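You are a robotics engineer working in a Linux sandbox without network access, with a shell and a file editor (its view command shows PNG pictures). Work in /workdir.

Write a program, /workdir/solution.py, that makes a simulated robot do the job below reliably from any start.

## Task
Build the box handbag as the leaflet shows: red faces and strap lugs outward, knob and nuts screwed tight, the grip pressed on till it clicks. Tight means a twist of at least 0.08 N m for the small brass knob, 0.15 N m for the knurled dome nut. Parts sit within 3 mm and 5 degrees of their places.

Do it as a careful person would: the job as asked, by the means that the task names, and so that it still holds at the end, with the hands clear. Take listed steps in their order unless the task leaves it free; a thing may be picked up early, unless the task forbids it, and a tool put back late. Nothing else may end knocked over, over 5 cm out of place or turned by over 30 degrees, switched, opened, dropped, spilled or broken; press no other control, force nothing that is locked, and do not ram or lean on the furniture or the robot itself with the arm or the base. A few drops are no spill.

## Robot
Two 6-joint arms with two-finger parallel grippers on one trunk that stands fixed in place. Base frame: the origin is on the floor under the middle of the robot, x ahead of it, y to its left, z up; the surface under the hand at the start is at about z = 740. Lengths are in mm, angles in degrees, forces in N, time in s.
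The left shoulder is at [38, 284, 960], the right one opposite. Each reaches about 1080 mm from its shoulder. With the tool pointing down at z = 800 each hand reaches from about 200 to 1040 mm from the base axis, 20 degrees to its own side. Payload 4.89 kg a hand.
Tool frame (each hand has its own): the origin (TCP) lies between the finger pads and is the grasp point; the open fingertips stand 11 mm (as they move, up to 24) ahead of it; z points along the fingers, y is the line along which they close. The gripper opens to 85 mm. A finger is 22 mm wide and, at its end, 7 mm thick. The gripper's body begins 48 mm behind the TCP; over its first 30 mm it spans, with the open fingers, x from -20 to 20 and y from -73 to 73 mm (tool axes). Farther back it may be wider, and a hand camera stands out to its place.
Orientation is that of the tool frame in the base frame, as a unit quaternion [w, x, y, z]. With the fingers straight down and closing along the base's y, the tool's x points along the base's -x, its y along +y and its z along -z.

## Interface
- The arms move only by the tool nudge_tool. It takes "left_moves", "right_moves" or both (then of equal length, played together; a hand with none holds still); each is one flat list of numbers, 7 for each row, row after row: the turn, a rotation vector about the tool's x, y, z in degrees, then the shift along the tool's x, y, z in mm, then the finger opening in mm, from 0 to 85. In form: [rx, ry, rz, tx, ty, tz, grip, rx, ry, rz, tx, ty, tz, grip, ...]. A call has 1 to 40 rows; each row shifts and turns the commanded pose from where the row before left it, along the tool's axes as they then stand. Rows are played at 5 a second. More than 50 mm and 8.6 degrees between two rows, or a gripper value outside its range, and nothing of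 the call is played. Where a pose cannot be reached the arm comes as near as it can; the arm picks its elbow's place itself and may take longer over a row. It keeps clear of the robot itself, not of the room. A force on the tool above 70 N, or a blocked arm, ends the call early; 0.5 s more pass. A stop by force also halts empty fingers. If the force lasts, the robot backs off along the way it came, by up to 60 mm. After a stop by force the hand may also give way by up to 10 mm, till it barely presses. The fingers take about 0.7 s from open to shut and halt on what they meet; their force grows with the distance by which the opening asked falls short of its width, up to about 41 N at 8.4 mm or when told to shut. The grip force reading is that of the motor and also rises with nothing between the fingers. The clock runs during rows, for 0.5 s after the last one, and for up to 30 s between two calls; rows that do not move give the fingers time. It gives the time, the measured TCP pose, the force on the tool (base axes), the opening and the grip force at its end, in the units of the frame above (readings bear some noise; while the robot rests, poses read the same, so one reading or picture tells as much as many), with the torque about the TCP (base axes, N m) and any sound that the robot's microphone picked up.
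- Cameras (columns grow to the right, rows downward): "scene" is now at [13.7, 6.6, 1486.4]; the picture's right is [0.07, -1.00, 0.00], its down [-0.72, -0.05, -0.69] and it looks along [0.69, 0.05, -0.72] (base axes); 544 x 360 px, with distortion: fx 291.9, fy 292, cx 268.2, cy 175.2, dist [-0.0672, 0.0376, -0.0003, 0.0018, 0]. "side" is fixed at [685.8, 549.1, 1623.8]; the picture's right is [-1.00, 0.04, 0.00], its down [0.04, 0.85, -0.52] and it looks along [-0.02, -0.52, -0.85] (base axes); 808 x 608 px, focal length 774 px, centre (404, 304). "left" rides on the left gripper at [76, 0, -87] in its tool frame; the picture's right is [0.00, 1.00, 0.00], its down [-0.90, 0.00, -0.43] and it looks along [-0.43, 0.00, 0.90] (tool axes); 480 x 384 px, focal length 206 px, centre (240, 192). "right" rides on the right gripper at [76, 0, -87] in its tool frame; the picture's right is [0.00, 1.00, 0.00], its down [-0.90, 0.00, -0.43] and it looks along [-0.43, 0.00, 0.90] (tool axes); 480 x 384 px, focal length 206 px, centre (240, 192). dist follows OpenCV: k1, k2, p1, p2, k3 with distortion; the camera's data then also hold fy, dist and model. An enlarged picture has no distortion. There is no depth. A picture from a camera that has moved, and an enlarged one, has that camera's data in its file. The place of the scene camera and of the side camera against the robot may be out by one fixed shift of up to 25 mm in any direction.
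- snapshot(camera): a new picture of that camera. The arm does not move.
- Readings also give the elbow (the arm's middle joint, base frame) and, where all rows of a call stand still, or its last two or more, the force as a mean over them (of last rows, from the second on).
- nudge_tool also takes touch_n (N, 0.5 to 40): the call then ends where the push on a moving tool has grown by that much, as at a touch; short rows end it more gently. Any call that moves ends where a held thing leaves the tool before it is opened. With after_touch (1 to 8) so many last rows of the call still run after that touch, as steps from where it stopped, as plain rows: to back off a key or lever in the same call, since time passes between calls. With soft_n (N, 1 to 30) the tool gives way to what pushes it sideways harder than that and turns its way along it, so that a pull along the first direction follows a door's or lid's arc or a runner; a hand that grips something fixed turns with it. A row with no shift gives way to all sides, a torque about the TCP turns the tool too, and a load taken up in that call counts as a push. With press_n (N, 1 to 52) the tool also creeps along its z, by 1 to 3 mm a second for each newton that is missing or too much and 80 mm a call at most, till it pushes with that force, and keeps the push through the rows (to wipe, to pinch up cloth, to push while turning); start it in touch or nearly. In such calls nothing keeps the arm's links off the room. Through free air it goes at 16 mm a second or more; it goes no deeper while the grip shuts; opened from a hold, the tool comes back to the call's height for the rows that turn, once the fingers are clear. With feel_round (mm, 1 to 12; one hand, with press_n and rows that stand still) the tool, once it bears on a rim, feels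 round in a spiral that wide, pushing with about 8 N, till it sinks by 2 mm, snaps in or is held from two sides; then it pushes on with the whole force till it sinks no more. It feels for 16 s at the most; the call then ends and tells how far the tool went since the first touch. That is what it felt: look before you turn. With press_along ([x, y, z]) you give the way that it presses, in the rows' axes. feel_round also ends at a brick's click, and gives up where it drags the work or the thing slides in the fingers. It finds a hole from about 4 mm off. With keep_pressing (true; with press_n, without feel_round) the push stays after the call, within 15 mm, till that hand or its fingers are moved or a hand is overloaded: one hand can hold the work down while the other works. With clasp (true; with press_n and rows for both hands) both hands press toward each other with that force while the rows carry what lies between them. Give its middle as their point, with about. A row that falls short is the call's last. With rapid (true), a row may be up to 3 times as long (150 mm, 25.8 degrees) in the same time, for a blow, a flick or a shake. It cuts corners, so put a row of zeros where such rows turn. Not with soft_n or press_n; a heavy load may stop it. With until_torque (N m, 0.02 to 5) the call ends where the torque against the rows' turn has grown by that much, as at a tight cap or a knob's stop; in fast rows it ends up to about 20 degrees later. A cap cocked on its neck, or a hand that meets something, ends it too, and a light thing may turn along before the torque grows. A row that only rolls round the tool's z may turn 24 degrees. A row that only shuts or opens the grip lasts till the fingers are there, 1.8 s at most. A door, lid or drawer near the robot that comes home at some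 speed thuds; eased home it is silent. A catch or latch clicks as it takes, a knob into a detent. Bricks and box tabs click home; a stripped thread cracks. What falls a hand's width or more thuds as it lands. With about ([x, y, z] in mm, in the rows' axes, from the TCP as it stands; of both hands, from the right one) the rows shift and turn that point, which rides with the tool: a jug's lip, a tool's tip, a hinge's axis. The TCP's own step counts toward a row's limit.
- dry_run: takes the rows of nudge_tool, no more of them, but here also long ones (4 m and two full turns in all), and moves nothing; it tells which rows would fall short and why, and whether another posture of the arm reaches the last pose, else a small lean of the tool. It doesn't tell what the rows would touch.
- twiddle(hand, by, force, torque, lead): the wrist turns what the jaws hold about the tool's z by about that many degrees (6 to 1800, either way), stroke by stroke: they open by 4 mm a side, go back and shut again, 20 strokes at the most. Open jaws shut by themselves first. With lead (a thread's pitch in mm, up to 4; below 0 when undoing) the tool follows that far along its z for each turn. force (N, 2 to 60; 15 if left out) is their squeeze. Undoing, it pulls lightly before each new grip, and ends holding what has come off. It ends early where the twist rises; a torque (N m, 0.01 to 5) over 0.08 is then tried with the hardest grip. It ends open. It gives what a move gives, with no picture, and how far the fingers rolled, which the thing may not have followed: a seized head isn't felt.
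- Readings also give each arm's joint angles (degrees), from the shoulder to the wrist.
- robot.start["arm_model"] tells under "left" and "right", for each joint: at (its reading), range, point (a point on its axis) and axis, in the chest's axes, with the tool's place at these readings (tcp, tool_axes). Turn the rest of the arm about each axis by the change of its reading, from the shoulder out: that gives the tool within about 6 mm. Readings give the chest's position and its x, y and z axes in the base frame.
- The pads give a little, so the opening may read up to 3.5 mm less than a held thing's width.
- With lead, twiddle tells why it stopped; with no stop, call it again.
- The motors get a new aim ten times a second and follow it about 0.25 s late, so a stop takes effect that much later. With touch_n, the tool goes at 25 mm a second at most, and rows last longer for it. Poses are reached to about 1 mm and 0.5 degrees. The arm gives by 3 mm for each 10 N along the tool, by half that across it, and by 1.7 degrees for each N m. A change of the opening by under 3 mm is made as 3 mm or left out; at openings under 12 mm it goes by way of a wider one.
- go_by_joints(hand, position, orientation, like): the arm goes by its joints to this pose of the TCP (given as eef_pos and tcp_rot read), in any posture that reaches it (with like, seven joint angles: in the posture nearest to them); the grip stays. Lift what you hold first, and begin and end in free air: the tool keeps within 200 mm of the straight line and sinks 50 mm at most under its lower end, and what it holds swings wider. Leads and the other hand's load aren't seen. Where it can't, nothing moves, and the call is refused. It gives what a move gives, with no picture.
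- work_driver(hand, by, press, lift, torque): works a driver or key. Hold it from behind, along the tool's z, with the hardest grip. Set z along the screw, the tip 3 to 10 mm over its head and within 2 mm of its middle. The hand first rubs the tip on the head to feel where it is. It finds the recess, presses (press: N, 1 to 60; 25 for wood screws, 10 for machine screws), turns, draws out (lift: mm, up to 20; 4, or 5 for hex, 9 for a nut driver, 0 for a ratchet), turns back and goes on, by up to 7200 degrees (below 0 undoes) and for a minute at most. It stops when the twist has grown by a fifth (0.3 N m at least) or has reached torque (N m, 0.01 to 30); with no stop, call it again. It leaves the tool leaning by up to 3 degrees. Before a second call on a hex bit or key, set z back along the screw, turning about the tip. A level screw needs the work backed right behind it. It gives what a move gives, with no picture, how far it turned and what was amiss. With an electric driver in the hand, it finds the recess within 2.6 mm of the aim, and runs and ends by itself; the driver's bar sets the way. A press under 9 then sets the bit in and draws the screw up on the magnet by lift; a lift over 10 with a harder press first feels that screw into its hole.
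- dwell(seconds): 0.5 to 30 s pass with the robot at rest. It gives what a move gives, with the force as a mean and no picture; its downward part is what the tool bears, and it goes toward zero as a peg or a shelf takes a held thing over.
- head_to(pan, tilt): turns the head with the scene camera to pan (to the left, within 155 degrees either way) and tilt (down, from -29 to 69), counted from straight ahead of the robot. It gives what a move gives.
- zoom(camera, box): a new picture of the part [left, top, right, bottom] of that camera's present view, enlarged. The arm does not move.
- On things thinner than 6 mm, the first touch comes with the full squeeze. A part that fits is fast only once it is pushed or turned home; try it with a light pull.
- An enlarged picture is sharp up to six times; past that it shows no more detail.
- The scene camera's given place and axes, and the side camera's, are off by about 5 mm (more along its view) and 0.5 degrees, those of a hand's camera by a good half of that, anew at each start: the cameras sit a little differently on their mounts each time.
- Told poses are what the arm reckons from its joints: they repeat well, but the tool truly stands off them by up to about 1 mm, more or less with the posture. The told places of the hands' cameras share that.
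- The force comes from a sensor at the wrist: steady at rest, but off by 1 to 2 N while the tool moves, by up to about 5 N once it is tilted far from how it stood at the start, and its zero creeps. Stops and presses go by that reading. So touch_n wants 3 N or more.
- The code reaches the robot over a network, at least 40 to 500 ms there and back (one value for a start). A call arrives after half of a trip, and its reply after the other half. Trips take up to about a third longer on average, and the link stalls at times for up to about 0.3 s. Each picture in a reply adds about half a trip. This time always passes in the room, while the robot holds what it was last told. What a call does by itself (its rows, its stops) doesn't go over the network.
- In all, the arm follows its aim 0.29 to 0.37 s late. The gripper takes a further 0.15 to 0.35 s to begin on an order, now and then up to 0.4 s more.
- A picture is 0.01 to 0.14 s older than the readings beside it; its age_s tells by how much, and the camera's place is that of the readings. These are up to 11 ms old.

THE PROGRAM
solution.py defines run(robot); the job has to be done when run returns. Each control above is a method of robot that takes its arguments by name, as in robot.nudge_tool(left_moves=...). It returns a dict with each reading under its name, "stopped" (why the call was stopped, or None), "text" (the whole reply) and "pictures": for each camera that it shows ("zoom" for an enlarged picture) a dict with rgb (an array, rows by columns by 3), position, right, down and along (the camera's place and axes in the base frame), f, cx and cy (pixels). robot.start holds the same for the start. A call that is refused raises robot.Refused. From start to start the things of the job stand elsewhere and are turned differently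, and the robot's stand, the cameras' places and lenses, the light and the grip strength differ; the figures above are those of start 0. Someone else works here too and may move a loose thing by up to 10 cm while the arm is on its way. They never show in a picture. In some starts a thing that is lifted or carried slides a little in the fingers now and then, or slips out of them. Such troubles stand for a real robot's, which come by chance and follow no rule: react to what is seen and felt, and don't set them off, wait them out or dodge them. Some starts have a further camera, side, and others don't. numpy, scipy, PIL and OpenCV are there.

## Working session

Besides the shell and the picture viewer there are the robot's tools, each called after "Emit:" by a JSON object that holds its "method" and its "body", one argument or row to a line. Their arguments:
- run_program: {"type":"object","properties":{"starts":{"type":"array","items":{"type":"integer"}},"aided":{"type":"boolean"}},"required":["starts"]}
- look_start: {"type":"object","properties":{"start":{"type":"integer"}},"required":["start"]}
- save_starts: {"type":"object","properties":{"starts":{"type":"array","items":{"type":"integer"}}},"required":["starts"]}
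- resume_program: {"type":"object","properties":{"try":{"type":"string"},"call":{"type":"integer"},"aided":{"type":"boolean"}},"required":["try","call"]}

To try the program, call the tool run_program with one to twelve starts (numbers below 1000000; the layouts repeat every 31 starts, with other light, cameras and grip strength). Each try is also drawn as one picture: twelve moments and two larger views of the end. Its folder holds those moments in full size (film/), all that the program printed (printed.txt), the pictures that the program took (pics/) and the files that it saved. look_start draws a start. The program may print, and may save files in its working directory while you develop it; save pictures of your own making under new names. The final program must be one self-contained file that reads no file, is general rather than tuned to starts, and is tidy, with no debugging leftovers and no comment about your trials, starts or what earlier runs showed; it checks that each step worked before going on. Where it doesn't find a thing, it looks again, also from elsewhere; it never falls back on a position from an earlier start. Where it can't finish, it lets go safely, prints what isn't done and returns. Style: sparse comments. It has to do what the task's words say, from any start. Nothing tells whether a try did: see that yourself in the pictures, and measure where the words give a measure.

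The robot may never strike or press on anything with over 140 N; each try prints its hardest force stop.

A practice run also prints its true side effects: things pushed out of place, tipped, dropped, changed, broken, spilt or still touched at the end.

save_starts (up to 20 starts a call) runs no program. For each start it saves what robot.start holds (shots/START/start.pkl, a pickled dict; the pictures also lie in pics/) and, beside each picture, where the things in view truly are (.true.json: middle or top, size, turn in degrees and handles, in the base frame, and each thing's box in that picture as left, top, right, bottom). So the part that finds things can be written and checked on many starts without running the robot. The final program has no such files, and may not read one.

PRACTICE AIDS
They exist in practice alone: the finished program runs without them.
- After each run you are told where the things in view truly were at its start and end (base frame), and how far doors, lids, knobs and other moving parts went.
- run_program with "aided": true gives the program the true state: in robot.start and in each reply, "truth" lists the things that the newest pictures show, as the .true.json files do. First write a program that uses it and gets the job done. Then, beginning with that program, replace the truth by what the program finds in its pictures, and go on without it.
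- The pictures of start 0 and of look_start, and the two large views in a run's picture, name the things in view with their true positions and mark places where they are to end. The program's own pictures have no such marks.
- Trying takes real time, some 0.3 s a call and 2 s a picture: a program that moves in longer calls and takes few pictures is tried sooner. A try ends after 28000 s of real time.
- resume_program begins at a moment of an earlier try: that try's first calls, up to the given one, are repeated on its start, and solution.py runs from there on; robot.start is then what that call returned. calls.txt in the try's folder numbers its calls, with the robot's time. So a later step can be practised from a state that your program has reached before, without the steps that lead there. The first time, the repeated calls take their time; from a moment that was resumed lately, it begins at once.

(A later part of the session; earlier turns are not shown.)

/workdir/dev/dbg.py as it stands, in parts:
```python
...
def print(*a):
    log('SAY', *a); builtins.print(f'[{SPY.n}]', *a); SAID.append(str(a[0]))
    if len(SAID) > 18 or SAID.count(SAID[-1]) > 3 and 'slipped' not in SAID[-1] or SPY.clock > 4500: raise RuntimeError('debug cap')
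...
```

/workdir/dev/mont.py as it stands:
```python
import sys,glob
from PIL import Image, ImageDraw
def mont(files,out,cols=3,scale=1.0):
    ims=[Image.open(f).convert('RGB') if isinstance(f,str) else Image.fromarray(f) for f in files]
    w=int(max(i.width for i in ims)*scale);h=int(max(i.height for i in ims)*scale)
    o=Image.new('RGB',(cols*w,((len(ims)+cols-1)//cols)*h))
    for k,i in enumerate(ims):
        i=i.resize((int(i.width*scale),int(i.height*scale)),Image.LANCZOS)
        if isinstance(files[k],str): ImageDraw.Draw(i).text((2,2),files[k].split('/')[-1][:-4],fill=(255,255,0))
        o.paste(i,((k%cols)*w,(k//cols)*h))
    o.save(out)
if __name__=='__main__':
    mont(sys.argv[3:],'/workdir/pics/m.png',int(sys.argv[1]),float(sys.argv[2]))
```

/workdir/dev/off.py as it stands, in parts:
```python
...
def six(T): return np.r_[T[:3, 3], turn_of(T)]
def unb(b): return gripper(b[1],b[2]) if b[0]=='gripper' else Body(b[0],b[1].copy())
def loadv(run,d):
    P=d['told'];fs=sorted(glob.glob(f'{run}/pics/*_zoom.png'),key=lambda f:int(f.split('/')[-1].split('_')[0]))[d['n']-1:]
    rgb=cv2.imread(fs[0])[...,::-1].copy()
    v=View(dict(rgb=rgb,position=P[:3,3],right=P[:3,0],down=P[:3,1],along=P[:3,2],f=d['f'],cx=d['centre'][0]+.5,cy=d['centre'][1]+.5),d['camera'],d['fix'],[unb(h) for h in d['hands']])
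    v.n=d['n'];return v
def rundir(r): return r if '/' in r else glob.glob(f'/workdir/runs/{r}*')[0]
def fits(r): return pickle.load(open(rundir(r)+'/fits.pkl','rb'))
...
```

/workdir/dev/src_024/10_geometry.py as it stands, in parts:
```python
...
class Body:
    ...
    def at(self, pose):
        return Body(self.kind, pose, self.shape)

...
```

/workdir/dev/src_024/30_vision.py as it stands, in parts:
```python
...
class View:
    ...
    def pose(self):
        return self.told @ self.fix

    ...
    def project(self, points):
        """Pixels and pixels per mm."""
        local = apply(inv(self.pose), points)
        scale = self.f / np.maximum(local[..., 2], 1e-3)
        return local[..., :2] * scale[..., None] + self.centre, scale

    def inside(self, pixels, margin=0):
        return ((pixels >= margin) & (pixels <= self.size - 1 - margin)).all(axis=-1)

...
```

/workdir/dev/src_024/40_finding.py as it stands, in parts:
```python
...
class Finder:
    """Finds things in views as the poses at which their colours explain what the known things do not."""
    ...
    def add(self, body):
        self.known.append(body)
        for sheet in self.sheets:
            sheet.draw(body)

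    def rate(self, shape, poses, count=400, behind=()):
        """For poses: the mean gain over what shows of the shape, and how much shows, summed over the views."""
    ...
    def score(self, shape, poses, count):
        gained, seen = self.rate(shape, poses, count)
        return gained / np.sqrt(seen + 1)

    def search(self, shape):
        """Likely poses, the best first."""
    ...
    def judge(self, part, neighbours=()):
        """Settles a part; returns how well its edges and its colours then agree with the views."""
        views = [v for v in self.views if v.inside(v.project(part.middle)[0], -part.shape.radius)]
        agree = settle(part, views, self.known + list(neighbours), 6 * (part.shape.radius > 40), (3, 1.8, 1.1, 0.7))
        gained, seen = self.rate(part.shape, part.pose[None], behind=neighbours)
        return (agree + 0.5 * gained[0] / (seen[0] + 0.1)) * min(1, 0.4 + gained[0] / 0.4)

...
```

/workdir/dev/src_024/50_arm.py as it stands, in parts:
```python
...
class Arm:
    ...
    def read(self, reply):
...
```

```bash
cd /workdir; export OMP_NUM_THREADS=1 OPENBLAS_NUM_THREADS=1; for s in 7 9 11 14; do echo == $s; dev/brief.sh 024_start$s 200; done
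```

```text
== 7
[78 93] STOCK FIT9 578s missing [] badge[647,150,787]t2 divider[695,150,783]t0 pocket[746,150,787]t2 handle[549,-375,779]t0 rim[758,-423,758]t9 top[648,-349,757]t7 end[500,169,790]t0 end[466,-15,790]t
[78 93] end: takeR i:T h0.78(0,0,0.1,-0.3,0) mountR h0.76(-0.1,0,0.1,-0.2,0) v-0.1 s:T
[104 151] end: takeL i:T h0.81(0.4,0.2,0.1,0.4,0.1) mountL h0.8(0.4,0.2,0.1,0.4,0.1) v105.7 v-0.0 s:T
[135 223] divider: takeL i:T h0.77(0.7,-0.1,0.1,0,-0.1) mountL h0.76(0.4,0.1,0.1,0,-0.1) v-0.0 s:T
[161 272] badge: takeL i:T h0.81(1.0,-0.2,0.2,0,0.2) mountL h0.84(1.2,0.1,0.2,0,0.2) v0.2 s:T
[188 321] pocket: takeL i:T h0.83(-0.3,0.3,-0.1,0,0.1) mountL h0.8(-0.7,0.3,-0.1,0,0.1) v0.0 s:T
[215 370] rim: takeR i:T h0.8(0.3,-0.3,-0.2,-0.5,0.1) mountR h0.71(0.4,-0.5,-0.2,-0.8,0.1) v0.3 s:T
[241 426] top: takeR i:T h0.81(0.6,0,0.2,0,0.1) mountR h0.78(1.1,0.1,0.2,0,0.1) v-0.3 s:T
[264 475] knob: takeR i:T h0.67(-0.2,0,-0.4,0,-0.1) put_downR
[278 509] knob: takeL i:T h0.68(-1.3,-0.1,0.2,0,-0.1) mountL h0.65(-1.3,-0.1,0.2,0,-0.1) v3.8 t1.0 t0.4 s:T
[328 734] lug: takeR i:T h0.84(-0.3,0.1,0.7,0,0) mountR h0.79(-0.3,-0.1,0.7,0,0) v-0.4 s:T y0.1
[354 785] lug: takeR i:T h0.81(-0.1,-0.1,0.2,0,0) mountR h0.8(-0.1,0,0.2,0,0) v-0.2 s:T y0.0 y-0.1
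[380 832] collar: takeR i:T h0.84(-0.2,0,-0.1,0,-0.1) mountR h0.84(-0.2,0,-0.1,0,-0.1) v0.1 s:T y0.3 y-0.1
[405 875] collar: takeR i:T h0.75(0.5,0,0,0,0) mountR h0.84(0.5,0,0,0,0) v-0.1 s:T y0.2 y-0.1
[430 923] handle: takeR i:T h0.79(-0.2,0,0.4,0,0) mountR h0.73(0.1,-0.1,0.4,0,0) v-0.2 s:T y0.9 y-0.2
[453 966] nut: takeR i:T h0.74(-1.1,0,0.4,0,0) mountR h0.77(-1.1,0.1,0.4,0,0) v5.6 t0.8 t0.3 s:T y0.6 y-0.1
[541 1278] nut: takeR i:T h0.76(-0.6,0,0.4,0,-0.1) mountR h0.76(-0.6,0.1,0.4,0,-0.1) v5.7 t0.9 t0.3 s:T y0.3 y-0.3
[629 1580] grip: takeR i:T h0.88(-0.4,0.1,0.3,0,-0.2) mountR h0.85(-0.3,0.1,0.3,0,-0.2) v1.9 s:T y0.7 y-0.5
[657 1633] !! The handbag is built.
== 9
[81 102] STOCK FIT9 455s missing [] badge[647,201,787]t1 divider[695,201,783]t0 pocket[747,201,787]t2 handle[511,-312,779]t0 rim[775,-284,761]t0 top[649,-300,758]t0 end[595,267,790]t0 end[464,232,790]
[81 102] end: takeL i:T h0.81(0,0.1,-0.3,0.1,-0.6) mountL h0.82(0.1,0.1,-0.3,0.1,-0.6) v0.1 s:T
[106 189] end: takeL i:T h0.76(0,-0.1,0,-0.4,-0.1) mountL h0.84(0.1,0,0,-0.3,-0.1) v105.4 v105.4 v105.3 v105.4 v0.0 s:T
[142 261] divider: takeL i:T h0.9(1.2,-0.1,0,0,0.2) mountL h0.84(0.8,0,0,0,0.2) v-0.2 s:T
[168 302] badge: takeL i:T h0.83(0.5,-0.2,0.3,0,-0.1)
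[179 322] !! practice drop badge
[180 323] !! the badge slipped (practice)
[180 323] survey:
[218 356] STOCK FIT68 23s missing ['knob'] pocket[747,201,787]t1 handle[511,-312,779]t0 rim[775,-284,761]t0 top[650,-300,758]t0 grip[506,18,757]t0 lug[550,-131,759]t0 lug[550,32,759]t0 nut[448,-131,74
[218 356] badge: takeR i:T h0.7(-1.6,-0.4,0.9,0,0.2) hand_overR h0.9(1.6,0,0.6,0,-0.1) mountL h0.81(1.7,0,0.6,0,-0.1) v2.2 s:T
[255 444] pocket: takeL i:T h0.85(0.3,0.2,0.2,0,-0.4) mountL h0.88(0.4,0,5.0,-0.7,-0.5) v-0.7 s:T
[282 488] rim: takeR i:T h0.59(0.3,-0.2,-0.3,-0.3,-0.1) mountR h0.75(-0.1,-0.5,2.6,-2.2,2.9) v1.1 s:T
[309 536] top: takeR i:T h0.84(-0.3,0,0.6,0,-0.3) mountR h0.84(-0.1,0.1,0.6,0,-0.3) v-0.9 s:T
[332 576] knob:
[332 576] !! the knob was not found
[332 576] survey:
[371 613] STOCK FIT135 5s missing [] handle[511,-312,779]t0 grip[506,18,757]t0 lug[550,-131,759]t0 lug[550,32,759]t0 nut[448,-131,749]t0 nut[644,-190,758]t0 collar[766,75,754]t0 collar[742,-67,754]t0 
[371 613] knob: takeL i:T h0.64(0.2,0,0.5,0,0.1)
[380 640] !! the knob slipped out of the fingers
[380 640] survey:
[418 672] STOCK FIT150 7s missing [] handle[511,-312,779]t0 grip[506,18,757]t0 lug[550,-131,759]t0 lug[550,32,759]t0 nut[448,-131,749]t0 nut[644,-189,758]t0 collar[766,76,754]t0 collar[742,-67,754]t0 
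[418 672] knob: takeL i:T h0.46(-1.0,0,0.5,0,0.1) put_downL
[432 712] knob: takeL i:F[([541,100,758],-139,90)]
[436 718] knob: takeL i:T h0.85(0.1,0,-0.1,0,-0.1) put_downL
[450 749] knob: takeL i:F[([540,101,757],-13,0)]
[454 754] knob: takeL i:T h0.74(0,-0.1,-0.5,0,0.1)
[463 770] !! the knob slipped out of the fingers
[463 770] survey:
[501 804] STOCK FIT217 7s missing [] handle[511,-312,779]t0 grip[506,18,757]t0 lug[551,-130,759]t0 lug[550,32,759]t0 nut[448,-131,749]t0 nut[644,-190,758]t0 collar[766,76,754]t0 collar[742,-67,754]t0 
[501 804] knob: takeR i:T h0.71(0.2,0.1,-0.1,0,0) mountR h0.72(0.2,0.1,-0.1,0,0) v3.8 t0.5 t0.4 s:T
[550 1023] lug: takeL i:T h0.82(-0.7,0,0.5,0,-0.1) mountL h0.81(-0.7,0,0.5,0,-0.1) v-0.5 s:T y0.5
[577 1066] lug: takeR i:T h0.79(-0.4,0.1,0.1,0,0.2) mountR h0.77(-0.5,0.1,0.1,0,0.2) v-0.3 s:T y0.3 y0.2
[603 1110] collar: takeL i:T h0.78(0.2,-0.1,-0.3,0,0.1) mountL h0.86(0.2,-0.1,-0.3,0,0.1) v-0.1 s:T y0.4 y0.5
[629 1154] collar: takeR i:T h0.77(-0.9,0,-0.3,0,0.1) put_downR
[645 1203] collar: takeR i:F[([671,38,864],-159,0),([541,-49,754],57,0)]
[649 1207] collar: takeR i:T h0.82(-0.2,0.1,-0.5,0,0.1) mountR h0.84(-0.3,0.1,-0.5,0,0.1) v-0.1 s:T y0.3 y0.1
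[674 1246] handle: takeR i:T h0.78(-0.3,0,-0.2,0,-0.1) mountR h0.79(0.1,-0.1,5.3,-0.1,-0.1) v5.7 s:T y0.4 y-0.2
[697 1287] nut: takeR i:T h0.77(-0.9,0.1,0.2,0,-0.1) put_downR
[711 1316] nut: takeR i:T h0.78(0,0.1,-0.3,0,0) mountR h0.78(0,0.1,-0.3,0,0) v5.8 t0.9 t0.3 s:T y0.8 y0.3
[799 1595] nut: takeR i:T h0.78(-0.3,0,-0.1,0,0) mountR h0.77(-0.2,0.1,-0.1,0,0) v5.7 t0.8 t0.3 s:T y0.3 y0.4
[890 1885] grip: takeL i:T h0.86(0.1,-0.1,0.5,0,0) mountL h0.84(0.3,-0.1,0.5,0,0) v1.7 s:T y0.2 y0.5
[919 1938] !! The handbag is built.
== 11
[81 121] STOCK FIT9 512s missing [] badge[647,250,787]t1 divider[696,250,783]t0 pocket[747,250,787]t2 handle[478,-242,779]t0 rim[802,-311,752]t7 top[650,-251,758]t0 end[745,21,790]t0 end[473,209,790]t
[81 121] end: takeL i:T h0.79(0.3,-0.2,0.1,-1.0,-0.1) mountL h0.86(0.2,-0.1,0.1,-0.7,-0.1) v0.2 s:T
[106 179] end: takeL i:T h0.81(0.1,0.1,0.2,0.4,0) mountL h0.79(0.4,0.2,0.2,0.2,0) v-0.2 s:T
[131 242] divider: takeL i:T h0.81(0.2,-0.1,0.6,0,-0.1) mountL h0.79(0.1,0,0.6,0,-0.1) v-0.1 s:T
[158 302] badge: takeL i:T h0.79(1.2,-0.2,0.1,0,0.2) mountL h0.79(1.4,-0.1,0.1,0,0.2) v-0.1 s:T
[184 357] pocket: takeL i:T h0.78(-0.1,0.3,-0.4,0,0) mountL h0.79(-0.1,0.1,-0.4,0,0) v0.0 s:T
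[210 412] rim: takeR i:T h0.8(-0.8,-0.2,-0.3,-0.2,-0.2) mountR h0.75(-0.8,0.1,-0.3,0.9,-0.2) v0.6 s:T
[236 473] top: takeR i:T h0.88(0.3,-0.1,0.1,0,-0.1) mountR h0.87(0.5,0,0.1,0,-0.1) v-0.6 s:T
[259 527] knob: takeR i:T h0.62(-0.3,0,-0.4,0,0.1) put_downR
[273 568] knob: takeR i:T h0.7(-1.5,0,0.6,0,0.1) mountR h0.67(-1.5,0,0.6,0,0.1) v3.6 t1.1 t0.4 s:T
[322 797] lug: takeL i:T h0.85(0.7,0,-0.5,0,0) mountL h0.79(0.6,0.1,-0.5,0,0) v15.5 v26.6 v15.5 v0.2 s:T y0.4
[355 872] lug: takeR i:T h0.82(-0.1,-0.1,0.2,0,-0.2) mountR h0.83(-0.1,0,0.2,0,-0.2) v-0.4 s:T y0.0 y0.1
[381 928] collar: takeR i:T h0.77(-0.3,0,0,0,-0.1) put_downR
[395 969] collar: takeL i:T h0.78(0.2,0,0,0,-0.1) mountL h0.87(0.2,0,0,0,-0.1) v-0.2 s:T y0.3 y0.4
[422 1024] collar: takeL i:F[([815,282,745],-157,180),([670,88,864],58,0)]
[426 1036] collar: takeL i:T h0.83(0.1,0,0,0,0.1) mountL h0.85(0.1,0,0,0,0.1) v0.1 s:T y0.4 y0.5
[452 1086] handle: takeR i:T h0.75(-0.2,0.2,-0.5,0,0) mountR h0.71(-0.1,-0.1,-0.5,0,0) v0.0 s:T y0.8 y0.1
[476 1141] nut: takeR i:T h0.81(-0.6,0,0.2,0,-0.1) put_downR
[490 1185] nut: takeR i:T h0.8(-0.3,0,0.5,0,0.1) put_downR
[504 1220] nut: takeR i:T h0.77(-0.7,0,-0.2,0,0.1) mountR h0.8(-0.6,0,-0.2,0,0.1) v5.7 t0.8 t0.3 s:T y1.4 y1.0
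[592 1544] nut: takeR i:T h0.78(-0.8,0,0.2,0,-0.5) mountR h0.78(-0.8,0,0.2,0,-0.5) v5.7 t1.0 t0.2 s:T y1.2 y1.0
[680 1866] grip: takeR i:T h0.86(-0.1,0,-0.3,0,-0.2) mountR h0.7(-2.0,0,-0.3,0,-0.2) v1.9 s:T y0.4 y0.5
[709 1932] !! The handbag is built.
== 14
[78 104] STOCK FIT9 461s missing [] badge[597,150,787]t1 divider[647,151,783]t0 pocket[698,150,787]t2 handle[562,-292,779]t0 rim[721,-140,753]t0 top[606,-434,758]t0 end[498,130,790]t0 end[551,38,790]t
[78 104] end: takeL i:T h0.76(-1.3,0.1,0.4,0.6,-0.2) mountL h0.71(-1.3,0.1,0.4,0.3,-0.2) v-0.2 s:T
[104 194] end: takeL i:T h0.72(0.3,0,-0.1,0.1,0.2) mountL h0.78(0.2,0.1,-0.1,0.2,0.2) v115.7 v116.8 v117.0 v115.8 v116.8 v116.7 h0.79(0.2,0,-0.1,0.1,0.2) v105.7 v116.1 v0.3 s:T
[153 285] divider: takeL i:T h0.92(-0.1,0.1,-0.7,0,-0.1) mountL h0.88(-1.3,0,-0.7,0,-0.1) v0.1 s:T
[179 329] badge: takeL i:T h0.84(0.2,-0.2,-0.2,0,-0.1) mountL h0.89(-0.1,0,-0.2,0,-0.1) v0.1 s:T
[205 374] pocket: takeL i:T h0.83(0.5,0.2,0.2,0,0.1) mountL h0.87(-0.8,0,0.2,0,0.1) v0.2 s:T
[231 417] rim: takeR i:T h0.88(-0.6,-0.1,0.2,-0.3,-0.1) mountR h0.76(-0.8,-0.3,0.2,-0.7,-0.1) v0.4 s:T
[257 467] top: takeR i:T h0.9(-0.5,0.1,0.3,0,-0.1) mountR
[267 487] !! the top slipped out of the fingers
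[267 487] survey:
[306 526] STOCK FIT121 15s missing [] handle[562,-292,779]t0 grip[456,-121,757]t0 lug[501,-19,759]t0 lug[501,-181,759]t0 nut[415,159,759]t0 nut[430,84,759]t0 knob[557,-141,757]t0 collar[733,-24,754]t0
[306 526] top: takeR i:T h0.92(0,0,0.2,0,0) mountR h0.91(0.2,0.1,0.2,0,0) v-1.2 s:T
[331 587] knob: takeR i:T h0.69(-0.4,0,-0.4,0,0) put_downR
[345 618] knob: takeR i:T h0.68(-0.8,0.1,-0.2,0,0) mountR h0.66(-0.7,0.1,-0.2,0,0) v3.7 t0.9 t0.4 s:T
[394 826] lug: takeR i:T h0.83(-0.7,0.1,-0.4,0,0.1) mountR h0.83(-0.7,0.1,-0.4,0,0.1) v-0.5 s:T y-0.2
[420 867] lug: takeR i:T h0.8(-0.5,0.1,0.1,0,0.1) mountR h0.79(-0.5,0,0.1,0,0.1) v-0.2 s:T y-0.3 y-0.0
[445 908] collar: takeR i:T h0.81(-0.7,0.1,0.1,0,0) mountR
[455 930] !! the collar slipped out of the fingers
[455 930] survey:
[494 971] STOCK FIT217 6s missing [] handle[562,-292,779]t0 grip[455,-121,757]t0 nut[415,159,759]t0 nut[430,84,759]t0 collar[385,-258,745]t0 collar[707,-10,754]t0
[494 971] collar: takeR i:T h0.8(-0.7,0.1,-0.4,0,0.1) mountR h0.83(-0.7,0.1,-0.4,0,0.1) v0.0 s:T y-0.5 y-0.1
[519 1020] collar: takeR i:T h0.76(-0.9,0,0.3,0,0.1) mountR h0.85(-1.0,0.1,0.3,0,0.1) v-0.1 s:T y-0.5 y0.0
[544 1062] handle: takeR i:T h0.8(0.3,0,-0.2,0,0) mountR h0.79(0.3,-0.1,-0.2,0,0) v-0.0 s:T y0.1 y-0.3
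[567 1102] nut: takeL i:T h0.72(-1.7,-0.1,-0.3,0,-0.1) mountL h0.74(-1.7,-0.1,-0.3,0,-0.1) v5.9 t1.1 t0.4 s:T y-8.0 y7.9 y-9.7 takeR i:T h0.75(0.2,0,-0.1,0,0) t0.2 t-0.2 SLACKEN y-11.0 y-1.4 STRAIGHTE
[696 1480] nut: takeR i:T h0.74(0.2,0.1,-0.2,0,0) t0.0 t-0.1 t0.4 s:T y0.9 y-0.6
[728 1555] nut: takeL i:T h0.72(-1.9,0,-0.1,0,0.1) mountL h0.74(-1.9,0,-0.1,0,0.1) v6.1 t1.6 t0.3 s:T y1.5 y0.0
[817 1852] grip: takeR i:T h0.85(0.1,0,0.3,0,0) mountR h0.83(0.1,0,0.3,0,0) v1.9 s:T y1.1 y0.1
[847 1908] !! The handbag is built.
```

```bash
cd /workdir; export OMP_NUM_THREADS=1 OPENBLAS_NUM_THREADS=1; for s in 16 17 19; do echo == $s; dev/brief.sh 024_start$s 200; done; python3 dev/det.py 024_start3:0
```

```text
== 16
[78 126] STOCK FIT9 498s missing [] badge[748,250,787]t2 divider[797,250,783]t0 pocket[848,250,787]t1 handle[613,-296,779]t0 rim[896,-97,752]t12 top[726,-306,758]t0 end[608,262,790]t0 end[951,254,750]
[78 126] end: takeL i:T h0.82(-1.6,0.2,-0.2,0.6,0.1) mountL h0.79(-1.6,0.1,-0.2,0.4,0.1) v-0.2 s:T
[103 214] end: takeL i:T h0.74(-1.1,0,0,0.2,0.1) put_downL
[117 255] end: takeL i:T h0.64(-0.7,-0.2,-0.3,-0.1,-0.1) put_downL
[127 278] !! the end slipped out of the fingers
[127 278] survey:
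[165 324] STOCK FIT40 18s missing [] badge[748,250,787]t1 divider[797,250,783]t0 pocket[848,250,787]t2 handle[613,-296,779]t0 rim[896,-97,752]t12 top[726,-305,758]t0 grip[645,13,757]t0 lug[651,-81,759
[165 324] end: RESCUE takeL i:T
[174 377] !! the fingers missed the end
[174 377] survey:
[212 423] STOCK FIT45 5s missing [] badge[748,250,787]t1 divider[797,250,783]t0 pocket[848,250,787]t2 handle[613,-296,779]t0 rim[896,-97,753]t12 top[726,-305,758]t0 grip[645,13,757]t0 lug[651,-81,759]
[212 423] end: RESCUE takeL i:T h0.74(-0.4,0.4,0.8,-0.6,-0.6) put_downL
[226 478] end: takeL i:T h0.66(-1.3,0.1,0.5,-0.3,-0.3) put_downL
[240 510] end: takeL i:T h0.72(-0.1,0.2,0.1,0.4,-0.3) mountL h0.84(-0.1,0.2,0.1,0.5,-0.3) v115.3 v116.5 v116.4 v105.4 v116.1 v116.4 h0.84(-0.2,0.1,0.1,0.2,-0.3) v105.4 v105.3 v105.1 v105.4 v-0.1 s:T
[297 633] divider: takeL i:T h0.89(0.1,0,0.4,0,0.1) mountL h0.76(-0.5,-0.1,0.4,0,0.1) v-0.0 s:T
[323 684] badge: takeL i:T h0.88(-0.1,-0.3,0,0,0.2) mountL h0.87(-0.5,-0.1,0,0,0.2) v0.2 s:T
[349 736] pocket: takeL i:T h0.9(0.1,0.2,0.2,0,-0.2) mountL h0.87(-0.4,0,0.2,0,-0.2) v0.0 s:T
[375 786] rim: takeL i:T h0.78(-0.9,-0.1,0,0,-0.1) put_downL
[390 834] rim: takeL i:T h0.8(-1.2,0.4,-0.3,0.7,0.3) mountL
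[400 853] !! the rim slipped out of the fingers
[400 853] survey:
[438 899] STOCK FIT141 9s missing [] handle[613,-296,779]t0 top[726,-305,758]t0 grip[645,12,757]t0 lug[651,-81,759]t0 lug[651,81,759]t0 nut[873,-228,759]t0 knob[608,-83,757]t0 collar[564,-48,754]t0 co
[438 899] rim: takeL i:T h0.77(0.6,-0.4,0.7,-0.7,0.2) mountL h0.81(1.4,-0.2,4.4,-0.2,0) v22.8 v23.3 v34.4 h0.78(1.4,-0.5,4.4,-0.5,0) v34.0 v0.1 s:T
[481 999] top: takeR i:T h0.82(-0.2,-0.1,-0.4,0,0.1) mountR h0.82(0.1,0,-0.4,0,0.1) v0.5 s:T
[505 1054] knob: takeR i:T h0.65(-0.7,0,-0.2,0,0) mountR h0.65(-0.6,0,-0.2,0,0) v3.7 t0.7 t0.3 s:T
[554 1284] lug: takeL i:T h0.81(-1.4,0,-0.1,0,0) mountL
[565 1312] !! the lug slipped out of the fingers
[565 1312] survey:
[603 1358] STOCK FIT207 7s missing [] handle[613,-296,779]t0 grip[645,12,757]t0 lug[651,-81,759]t0 nut[873,-228,759]t0 collar[564,-48,754]t0 collar[550,-86,745]t0 nut[674,285,758]t0 lug[669,89,757]t14
[603 1358] lug: takeL i:T h0.85(0.1,0,0.8,0,0.1) put_downL
[617 1402] lug: takeL i:T h0.86(-1.2,-0.1,-0.1,0,0.2) mountL h0.84(-1.2,-0.2,-0.1,0,0.2) v26.4 v15.4 v26.4 v-0.2 s:T y-0.2
[651 1463] lug: takeR i:T h0.77(0,0,0.6,0,-0.3) mountR h0.77(0,0,0.6,0,-0.3) v15.2 v-0.3 s:T y-0.3 y0.2
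[681 1525] collar: takeR i:T h0.84(-0.4,0,-0.3,0,0.2) mountR h0.85(-0.4,0,-0.3,0,0.2) v-0.1 s:T y-0.2 y0.4
[707 1574] collar: takeR i:T h0.77(-0.4,0,0,0,0.1) put_downR
[721 1606] collar: takeR i:T h0.83(-1.2,0,0.5,0,0.2) mountR h0.83(-1.2,0,0.5,0,0.2) v-0.3 s:T y-0.3 y0.2
[747 1651] handle: takeR i:T h0.79(0.1,-0.1,-0.1,0,0) mountR h0.75(0.1,-0.2,-0.1,0,0) v0.9 s:T y0.1 y0.4
[770 1695] nut: takeL i:T h0.79(-0.7,-0.1,0,0,0) mountL h0.8(-0.7,-0.1,0,0,0) v5.7 t1.1 t0.4 s:T y-2.6 y-0.7 y-3.1 STRAIGHTEN
[862 2024] nut: takeR i:T h0.73(-0.7,0,-0.3,0,0.4) mountR h0.74(-0.8,0,-0.3,0,0.4) v5.4 t1.4 t0.1 s:T y-2.5 y-0.2 y-2.9 STRAIGHTEN
[954 2350] grip: takeL i:T h0.84(0.2,-0.1,0.3,0,0.3) mountL h0.81(0.8,-0.1,0.3,0,0.3) v10.6 v2.1 s:T y-2.5 y-0.8 y-3.0 STRAIGHTEN
[987 2420] !! The handbag is built.
== 17
[78 98] STOCK FIT9 592s missing [] badge[598,300,787]t2 divider[647,300,783]t0 pocket[698,300,787]t2 handle[468,-239,779]t0 rim[737,-259,758]t171 top[602,-201,758]t0 end[695,-10,790]t0 end[540,305,790
[78 98] end: takeR i:T h0.78(0.2,0,0.3,-0.3,0.2) mountR h0.83(0.2,0,0.3,-0.2,0.2) v0.1 s:T
[103 171] end: takeL i:T h0.8(-1.4,0.1,0.4,0.2,0.2) mountL h0.83(-1.4,0.1,0.4,0,0.2) v116.2 v-0.4 s:T
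[133 231] divider: takeL i:T h0.8(-0.5,0.1,0.1,0,0) mountL h0.67(-0.6,0.1,0.1,0,0) v-0.1 s:T
[159 276] badge: takeL i:T h0.7(0.5,-0.4,-0.3,0,0) mountL h0.77(0,0.2,-0.3,0,0) v0.3 s:T
[185 320] pocket: takeL i:T h0.92(-0.4,0.4,-0.1,0,-0.1) mountL h0.88(-0.7,0.3,-0.1,0,-0.1) v0.0 s:T
[211 362] rim: takeR i:T h0.82(0,-0.1,0.5,0,0) mountR h0.77(-0.2,-0.3,0.5,-0.1,0) v-0.1 s:T
[238 412] top: takeR i:T h0.89(0.1,-0.1,0.1,0,0.3) mountR h0.89(0.2,0,0.1,0,0.3) v-0.2 s:T
[261 456] knob: takeR i:T h0.84(-0.5,0,0.2,0,0) put_downR
[275 490] knob: takeR i:T h0.7(-0.5,0,-0.1,0,0) mountR h0.65(-0.5,0,-0.1,0,0) v3.9 t0.7 t0.1 s:T
[324 704] lug: takeL i:T h0.79(-1.1,0,0.3,0,0.1) mountL h0.57(-0.6,0,0.3,0,0.1) v15.4 v25.6 v26.4 v0.2 s:T y0.6
[357 761] lug: takeR i:T h0.83(-0.6,0.1,0.2,0,0.1) mountR h0.81(-0.6,0,0.2,0,0.1) v-0.1 s:T y0.4 y-0.3
[383 805] collar: takeL i:T h0.84(0.2,0,0.2,0,-0.1) mountL h0.87(0.3,0,0.2,0,-0.1) v20.5 v22.4 v20.0 v21.6 v20.9 v-0.2 s:T y0.5 y0.1
[422 871] collar: takeR i:T h0.81(0.1,0,0.4,0,-0.1) mountR h0.84(0.1,0,0.4,0,-0.1) v0.1 s:T y0.5 y-0.3
[448 915] handle: takeR i:T h0.79(0,0.3,-0.1,0,0.1) mountR h0.77(0.3,-0.1,11.4,0,-0.1) v-0.4 s:T y0.8 y-0.4
[474 965] nut: takeL i:T h0.81(-1.2,0,0.3,0,0) mountL h0.81(-1.3,0,0.3,0,0) v6.5 t0.1 t-0.2 s:T y-6.4 y10.4 y-6.7 takeL i:T h0.74(-0.5,0,-0.3,0,0.1) t0.0 t-0.2 SLACKEN y-6.7 y0.6 STRAIGHTEN y10.8 y-0.
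[605 1361] nut: takeL i:T h0.74(-1.2,0,0.6,0,-0.1) t-0.5 t-0.4 t0.6 s:T y0.4 y-1.0
[641 1450] nut: takeL i:T h0.81(0,0,0,0,-0.1) mountL h0.81(-0.1,0,0,0,-0.1) v5.4 t0.7 t0.3 s:T y0.2 y0.4
[729 1741] grip: takeL
[733 1748] !! the grip is not where it was
[733 1748] survey:
[771 1782] STOCK FIT317 3s missing [] grip[450,-63,757]t0
[771 1782] grip: takeR i:T h0.83(-0.3,0,-0.4,0,0) mountR h0.81(-0.1,0.1,-0.4,0,0) v1.8 s:T y-0.0 y0.2
[799 1835] !! The handbag is built.
== 19
[81 95] STOCK FIT9 491s missing [] badge[597,251,787]t2 divider[646,251,783]t0 pocket[697,251,787]t2 handle[463,-258,779]t0 rim[737,-331,757]t11 top[601,-250,758]t0 end[412,245,790]t0 end[451,135,790]
[81 95] end: takeL i:T h0.84(-0.4,0.2,0,0.8,-0.1) mountL h0.82(-0.3,0.2,0,0.5,-0.1) v0.0 s:T
[106 171] end: takeL i:T h0.8(0.6,0.2,0.2,0.6,0.4) mountL h0.85(0.7,0.2,0.2,0.6,0.4) v116.7 v115.2 v116.6 v116.7 v105.5 v105.6 h0.84(0.7,0.1,0.2,0.4,0.4) v-0.1 s:T
[153 251] divider: takeL i:T h0.89(0.2,0,0.1,0,-0.1) mountL h0.9(-0.1,0,0.1,0,-0.1) v0.0 s:T
[179 291] badge: takeL i:T h0.82(-0.6,-0.3,0.1,0,0.2) mountL h0.78(-1.4,-0.3,0.1,0,0.2) v-0.2 s:T
[205 332] pocket: takeL i:T h0.82(0.3,0.2,-0.5,0,0.3) mountL h0.83(-0.1,0.2,-0.5,0,0.3) v0.1 s:T
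[231 372] rim: takeR i:T h0.85(0.8,-0.2,0.7,-0.8,0.3) mountR h0.81(1.1,-0.6,0.7,-1.8,0.3) v23.9 v23.7 v24.3 h0.8(1.1,-0.5,0.7,-1.6,0.3) v0.6 s:T
[272 445] top: takeR i:T h0.84(-0.5,0,-0.4,0,-0.2) mountR h0.82(0,0,-0.4,0,-0.2) v0.3 s:T
[295 484] knob: takeL i:T h0.71(-0.4,-0.1,0.3,0,-0.2) put_downL
[310 519] knob: takeL i:T h0.67(-1.0,-0.1,0.2,0,0) mountL h0.65(-0.9,0,0.2,0,0) v3.8 t0.8 t-0.1 s:T
[359 727] lug: takeL i:T h0.82(-1.2,-0.1,0,0,0) mountL h0.84(-1.3,-0.2,0,0,0) v15.2 v26.4 v15.4 v-0.4 s:T y-0.2
[391 778] lug: takeR i:T h0.78(-0.6,0,-0.1,0,-0.1) mountR h0.75(-0.7,-0.1,-0.1,0,-0.1) v0.1 s:T y-0.2 y-0.4
[417 818] collar: takeL i:T h0.82(-0.6,0,0.1,0,0.1) mountL h0.85(-0.6,0,0.1,0,0.1) v20.5 v21.0 v22.2 v21.0 v-0.3 s:T y0.0 y-0.2
[457 884] collar: takeL i:T h0.85(-0.5,0,0.4,0,0) mountL h0.85(-0.5,0,0.4,0,0) v20.7 v-0.2 s:T y0.0 y-0.1
[487 930] handle: takeR i:T h0.72(-0.1,0.5,-0.3,0,-0.2) mountR h0.74(0,0,-0.3,0,-0.2) v1.5 s:T y0.4 y-0.1
[512 976] nut: takeL i:T h0.8(-0.5,-0.1,0.1,0,0.3) mountL h0.81(-0.5,-0.2,0.1,0,0.3) v5.9 t0.7 t0.2 s:T y-0.9 y4.7 y5.0 y0.8 STRAIGHTEN
[611 1287] nut: takeL i:T h0.79(-1.2,-0.1,0.4,0,-0.3) mountL h0.8(-1.2,-0.1,0.4,0,-0.3) v5.6 t0.5 t0.5 s:T y-3.7 y1.6 y-4.0 takeL i:T h0.78(-0.9,-0.1,0.2,0,-0.2) t0.2 t-0.1 SLACKEN y-1.6 STRAIGHTEN
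[721 1616] nut: takeL i:T h0.66(-0.4,-0.1,0.2,0,0) t-0.2 t-0.1 t0.3 s:T y-1.5 y1.8
[753 1691] grip: takeR i:T
[763 1711] !! the fingers missed the grip
[763 1711] survey:
[803 1744] STOCK FIT327 4s missing [] grip[449,-162,757]t0
[803 1744] grip: takeR i:T h0.83(-0.6,0.1,-0.5,0,-0.3) mountR h0.84(-0.9,0.1,-0.5,0,-0.3) v2.1 s:T y-2.8 y1.6 y-3.0 STRAIGHTEN
[833 1799] !! The handbag is built.
024_start3 68s 316 MB missing ['collar'] rim[828, -210, 761]t0 top[703, -200, 758]t0 collar[624, 287, 749]t90
```

```bash
cd /workdir; export OMP_NUM_THREADS=1 OPENBLAS_NUM_THREADS=1; grep -h "swing" runs/024_start{14,16,17,19}/log.txt | grep -v "swing -\?[01]\.[0-9] " | cut -c1-200; cat > /tmp/c1.py <<'E'
exec(open('/workdir/dev/off.py').read())
run='024_start3'; FF=fits(run)
true=unb([b for b in FF[211]['after'] if b[0]=='collar'][0]); print(six(true.pose))
for idx in (9,11,207):
    F=FF[idx]; views=[loadv(rundir(run),v) for v in F['views']]; known=[unb(b) for b in F['others']]
    fd=Finder(views,known)
    for b in F['after']:
        if b[0]!='collar' or b[1][1,3]>200: fd.add(unb(b))
    print(idx,len(views),'rate',fd.rate(true.shape,true.pose[None]),'score',fd.score(true.shape,true.pose[None],400),'judge',fd.judge(true.at(true.pose)))
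    P=fd.search(true.shape); print(np.c_[P[:,:3,3],fd.score(true.shape,P,400)][:8])
    if idx==9:
        ims=[]
        for v in views:
            p,s=v.project(true.middle)
            if v.inside(p,10):
                c=cv2.getRectSubPix(v.rgb,(80,80),tuple(map(float,p))); ims.append(cv2.resize(c,None,fx=3,fy=3))
        mont(ims,'/workdir/pics/m.png',5,1.0)
E
python3 /tmp/c1.py
```

```text
[656 1398 w3497 c238] swing -8.0 [ 1.5  -0.24  0.  ] TRUTH [([622.0, -1.0, 857.0], 82.0, 0), ([622.0, -197.0, 857.0], -82.0, 0)]
[656 1398 w3497 c238] swing 7.9 [ 0.78 -0.01  0.  ] TRUTH [([622.0, -1.0, 857.0], 82.0, 0), ([622.0, -197.0, 857.0], -82.0, 0)]
[658 1404 w3500 c238] swing -9.7 [ 1.5  -0.78 -0.  ] TRUTH [([622.0, -1.0, 857.0], 82.0, 0), ([622.0, -197.0, 857.0], -82.0, 0)]
[679 1447 w3563 c240] swing -11.0 [ 1.5  -0.62 -0.01] TRUTH [([622.0, -1.0, 857.0], 82.0, 0), ([622.0, -197.0, 857.0], -82.0, 0)]
[689 1468 w3586 c240] swing 7.7 [-0.78  0.15  0.  ] TRUTH [([621.0, 0.0, 857.0], 91.0, 0), ([622.0, -197.0, 857.0], -82.0, 0)]
[860 2016 w4414 c287] swing -2.6 [ 1.24 -0.59 -0.01] TRUTH [([772.0, 99.0, 857.0], 87.0, 0), ([769.0, -98.0, 857.0], -91.0, 0)]
[862 2024 w4418 c287] swing -3.1 [ 1.5  -0.32 -0.  ] TRUTH [([772.0, 99.0, 857.0], 87.0, 0), ([769.0, -98.0, 857.0], -91.0, 0)]
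[951 2338 w5052 c290] swing -2.5 [ 1.11 -0.11  0.  ] TRUTH [([772.0, 98.0, 857.0], 87.0, 0), ([770.0, -98.0, 857.0], -91.0, 0)]
[954 2350 w5059 c291] swing -2.9 [ 1.29 -0.16 -0.  ] TRUTH [([772.0, 98.0, 857.0], 87.0, 0), ([770.0, -98.0, 857.0], -91.0, 0)]
[984 2408 w5154 c294] swing -2.5 [ 0.93 -0.56  0.  ] TRUTH [([772.0, 98.0, 857.0], 87.0, 0), ([770.0, -99.0, 857.0], -91.0, 0)]
[986 2415 w5157 c294] swing -3.0 [ 1.48 -0.32 -0.  ] TRUTH [([772.0, 98.0, 857.0], 87.0, 0), ([770.0, -99.0, 857.0], -91.0, 0)]
[567 1284 w3410 c202] swing -6.4 [-0.54 -0.21 -0.  ] TRUTH [([622.0, 150.0, 857.0], 83.0, 0), ([623.0, -47.0, 857.0], -80.0, 0)]
[567 1284 w3410 c202] swing 10.4 [ 0.44 -0.16  0.  ] TRUTH [([622.0, 150.0, 857.0], 83.0, 0), ([623.0, -47.0, 857.0], -80.0, 0)]
[569 1289 w3413 c202] swing -6.7 [-0.44  0.24  0.  ] TRUTH [([622.0, 150.0, 857.0], 83.0, 0), ([623.0, -47.0, 857.0], -80.0, 0)]
[588 1329 w3486 c204] swing -6.7 [-0.38  0.27  0.  ] TRUTH [([622.0, 150.0, 857.0], 83.0, 0), ([623.0, -47.0, 857.0], -79.0, 0)]
[598 1349 w3516 c204] swing 10.8 [0.39 0.13 0.  ] TRUTH [([621.0, 150.0, 857.0], 90.0, 0), ([623.0, -47.0, 857.0], -79.0, 0)]
[601 1267 w3663 c203] swing 4.7 [ 0.88  0.21 -0.  ] TRUTH [([622.0, 98.0, 857.0], 88.0, 0), ([620.0, -98.0, 857.0], -86.0, 0)]
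[604 1276 w3668 c203] swing 5.0 [ 0.22 -0.06  0.  ] TRUTH [([622.0, 98.0, 857.0], 88.0, 0), ([620.0, -98.0, 857.0], -86.0, 0)]
[700 1574 w4242 c206] swing -3.7 [ 1.36 -0.1   0.  ] TRUTH [([621.0, 98.0, 857.0], 89.0, 0), ([621.0, -99.0, 857.0], -88.0, 0)]
[702 1579 w4245 c207] swing -4.0 [ 1.5  -0.28  0.  ] TRUTH [([621.0, 98.0, 857.0], 89.0, 0), ([621.0, -99.0, 857.0], -88.0, 0)]
[828 1786 w4539 c220] swing -2.8 [1.21 0.02 0.  ] TRUTH [([620.0, 97.0, 857.0], 89.0, 0), ([622.0, -99.0, 857.0], -87.0, 0)]
[832 1796 w4545 c220] swing -3.0 [1.5  0.07 0.  ] TRUTH [([620.0, 97.0, 857.0], 89.0, 0), ([622.0, -99.0, 857.0], -87.0, 0)]
[492.67  71.89 749.03 -24.01  89.39 -40.47]
9 30 rate (array([0.21]), array([0.9])) score [0.15] judge 0.7544882439008964
[[1199.16 -173.78  744.38    0.26]
 [1203.97 -174.85  740.32    0.25]
 [1198.64 -175.48  746.88    0.24]
 [1190.85 -174.03  749.38    0.24]
 [1185.17 -179.38  752.2     0.24]
 [1194.53 -171.06  746.37    0.24]
 [1201.66 -172.91  749.13    0.24]
 [1194.44 -171.14  748.8     0.24]]
11 74 rate (array([0.37]), array([1.98])) score [0.21] judge 0.8322318673240405
[[1183.57 -170.87  758.13    0.29]
 [1187.52 -179.17  749.99    0.27]
 [1191.43 -177.19  747.67    0.27]
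 [1197.17 -176.45  748.93    0.27]
 [1189.85 -176.27  748.11    0.25]
 [1192.44 -174.34  750.82    0.25]
 [1190.63 -188.18  750.39    0.25]
 [1200.33 -172.56  741.3     0.25]]
207 30 rate (array([0.27]), array([1.13])) score [0.18] judge 0.7804976244199724
[[1194.44 -178.15  748.82    0.26]
 [1198.63 -178.09  743.13    0.26]
 [1204.3  -175.44  740.33    0.26]
 [1180.28 -272.28  758.13    0.26]
 [1198.71 -180.53  745.21    0.25]
 [1199.59 -177.86  749.77    0.25]
 [1187.82 -276.2   749.59    0.25]
 [1189.23 -181.68  749.33    0.24]]
```

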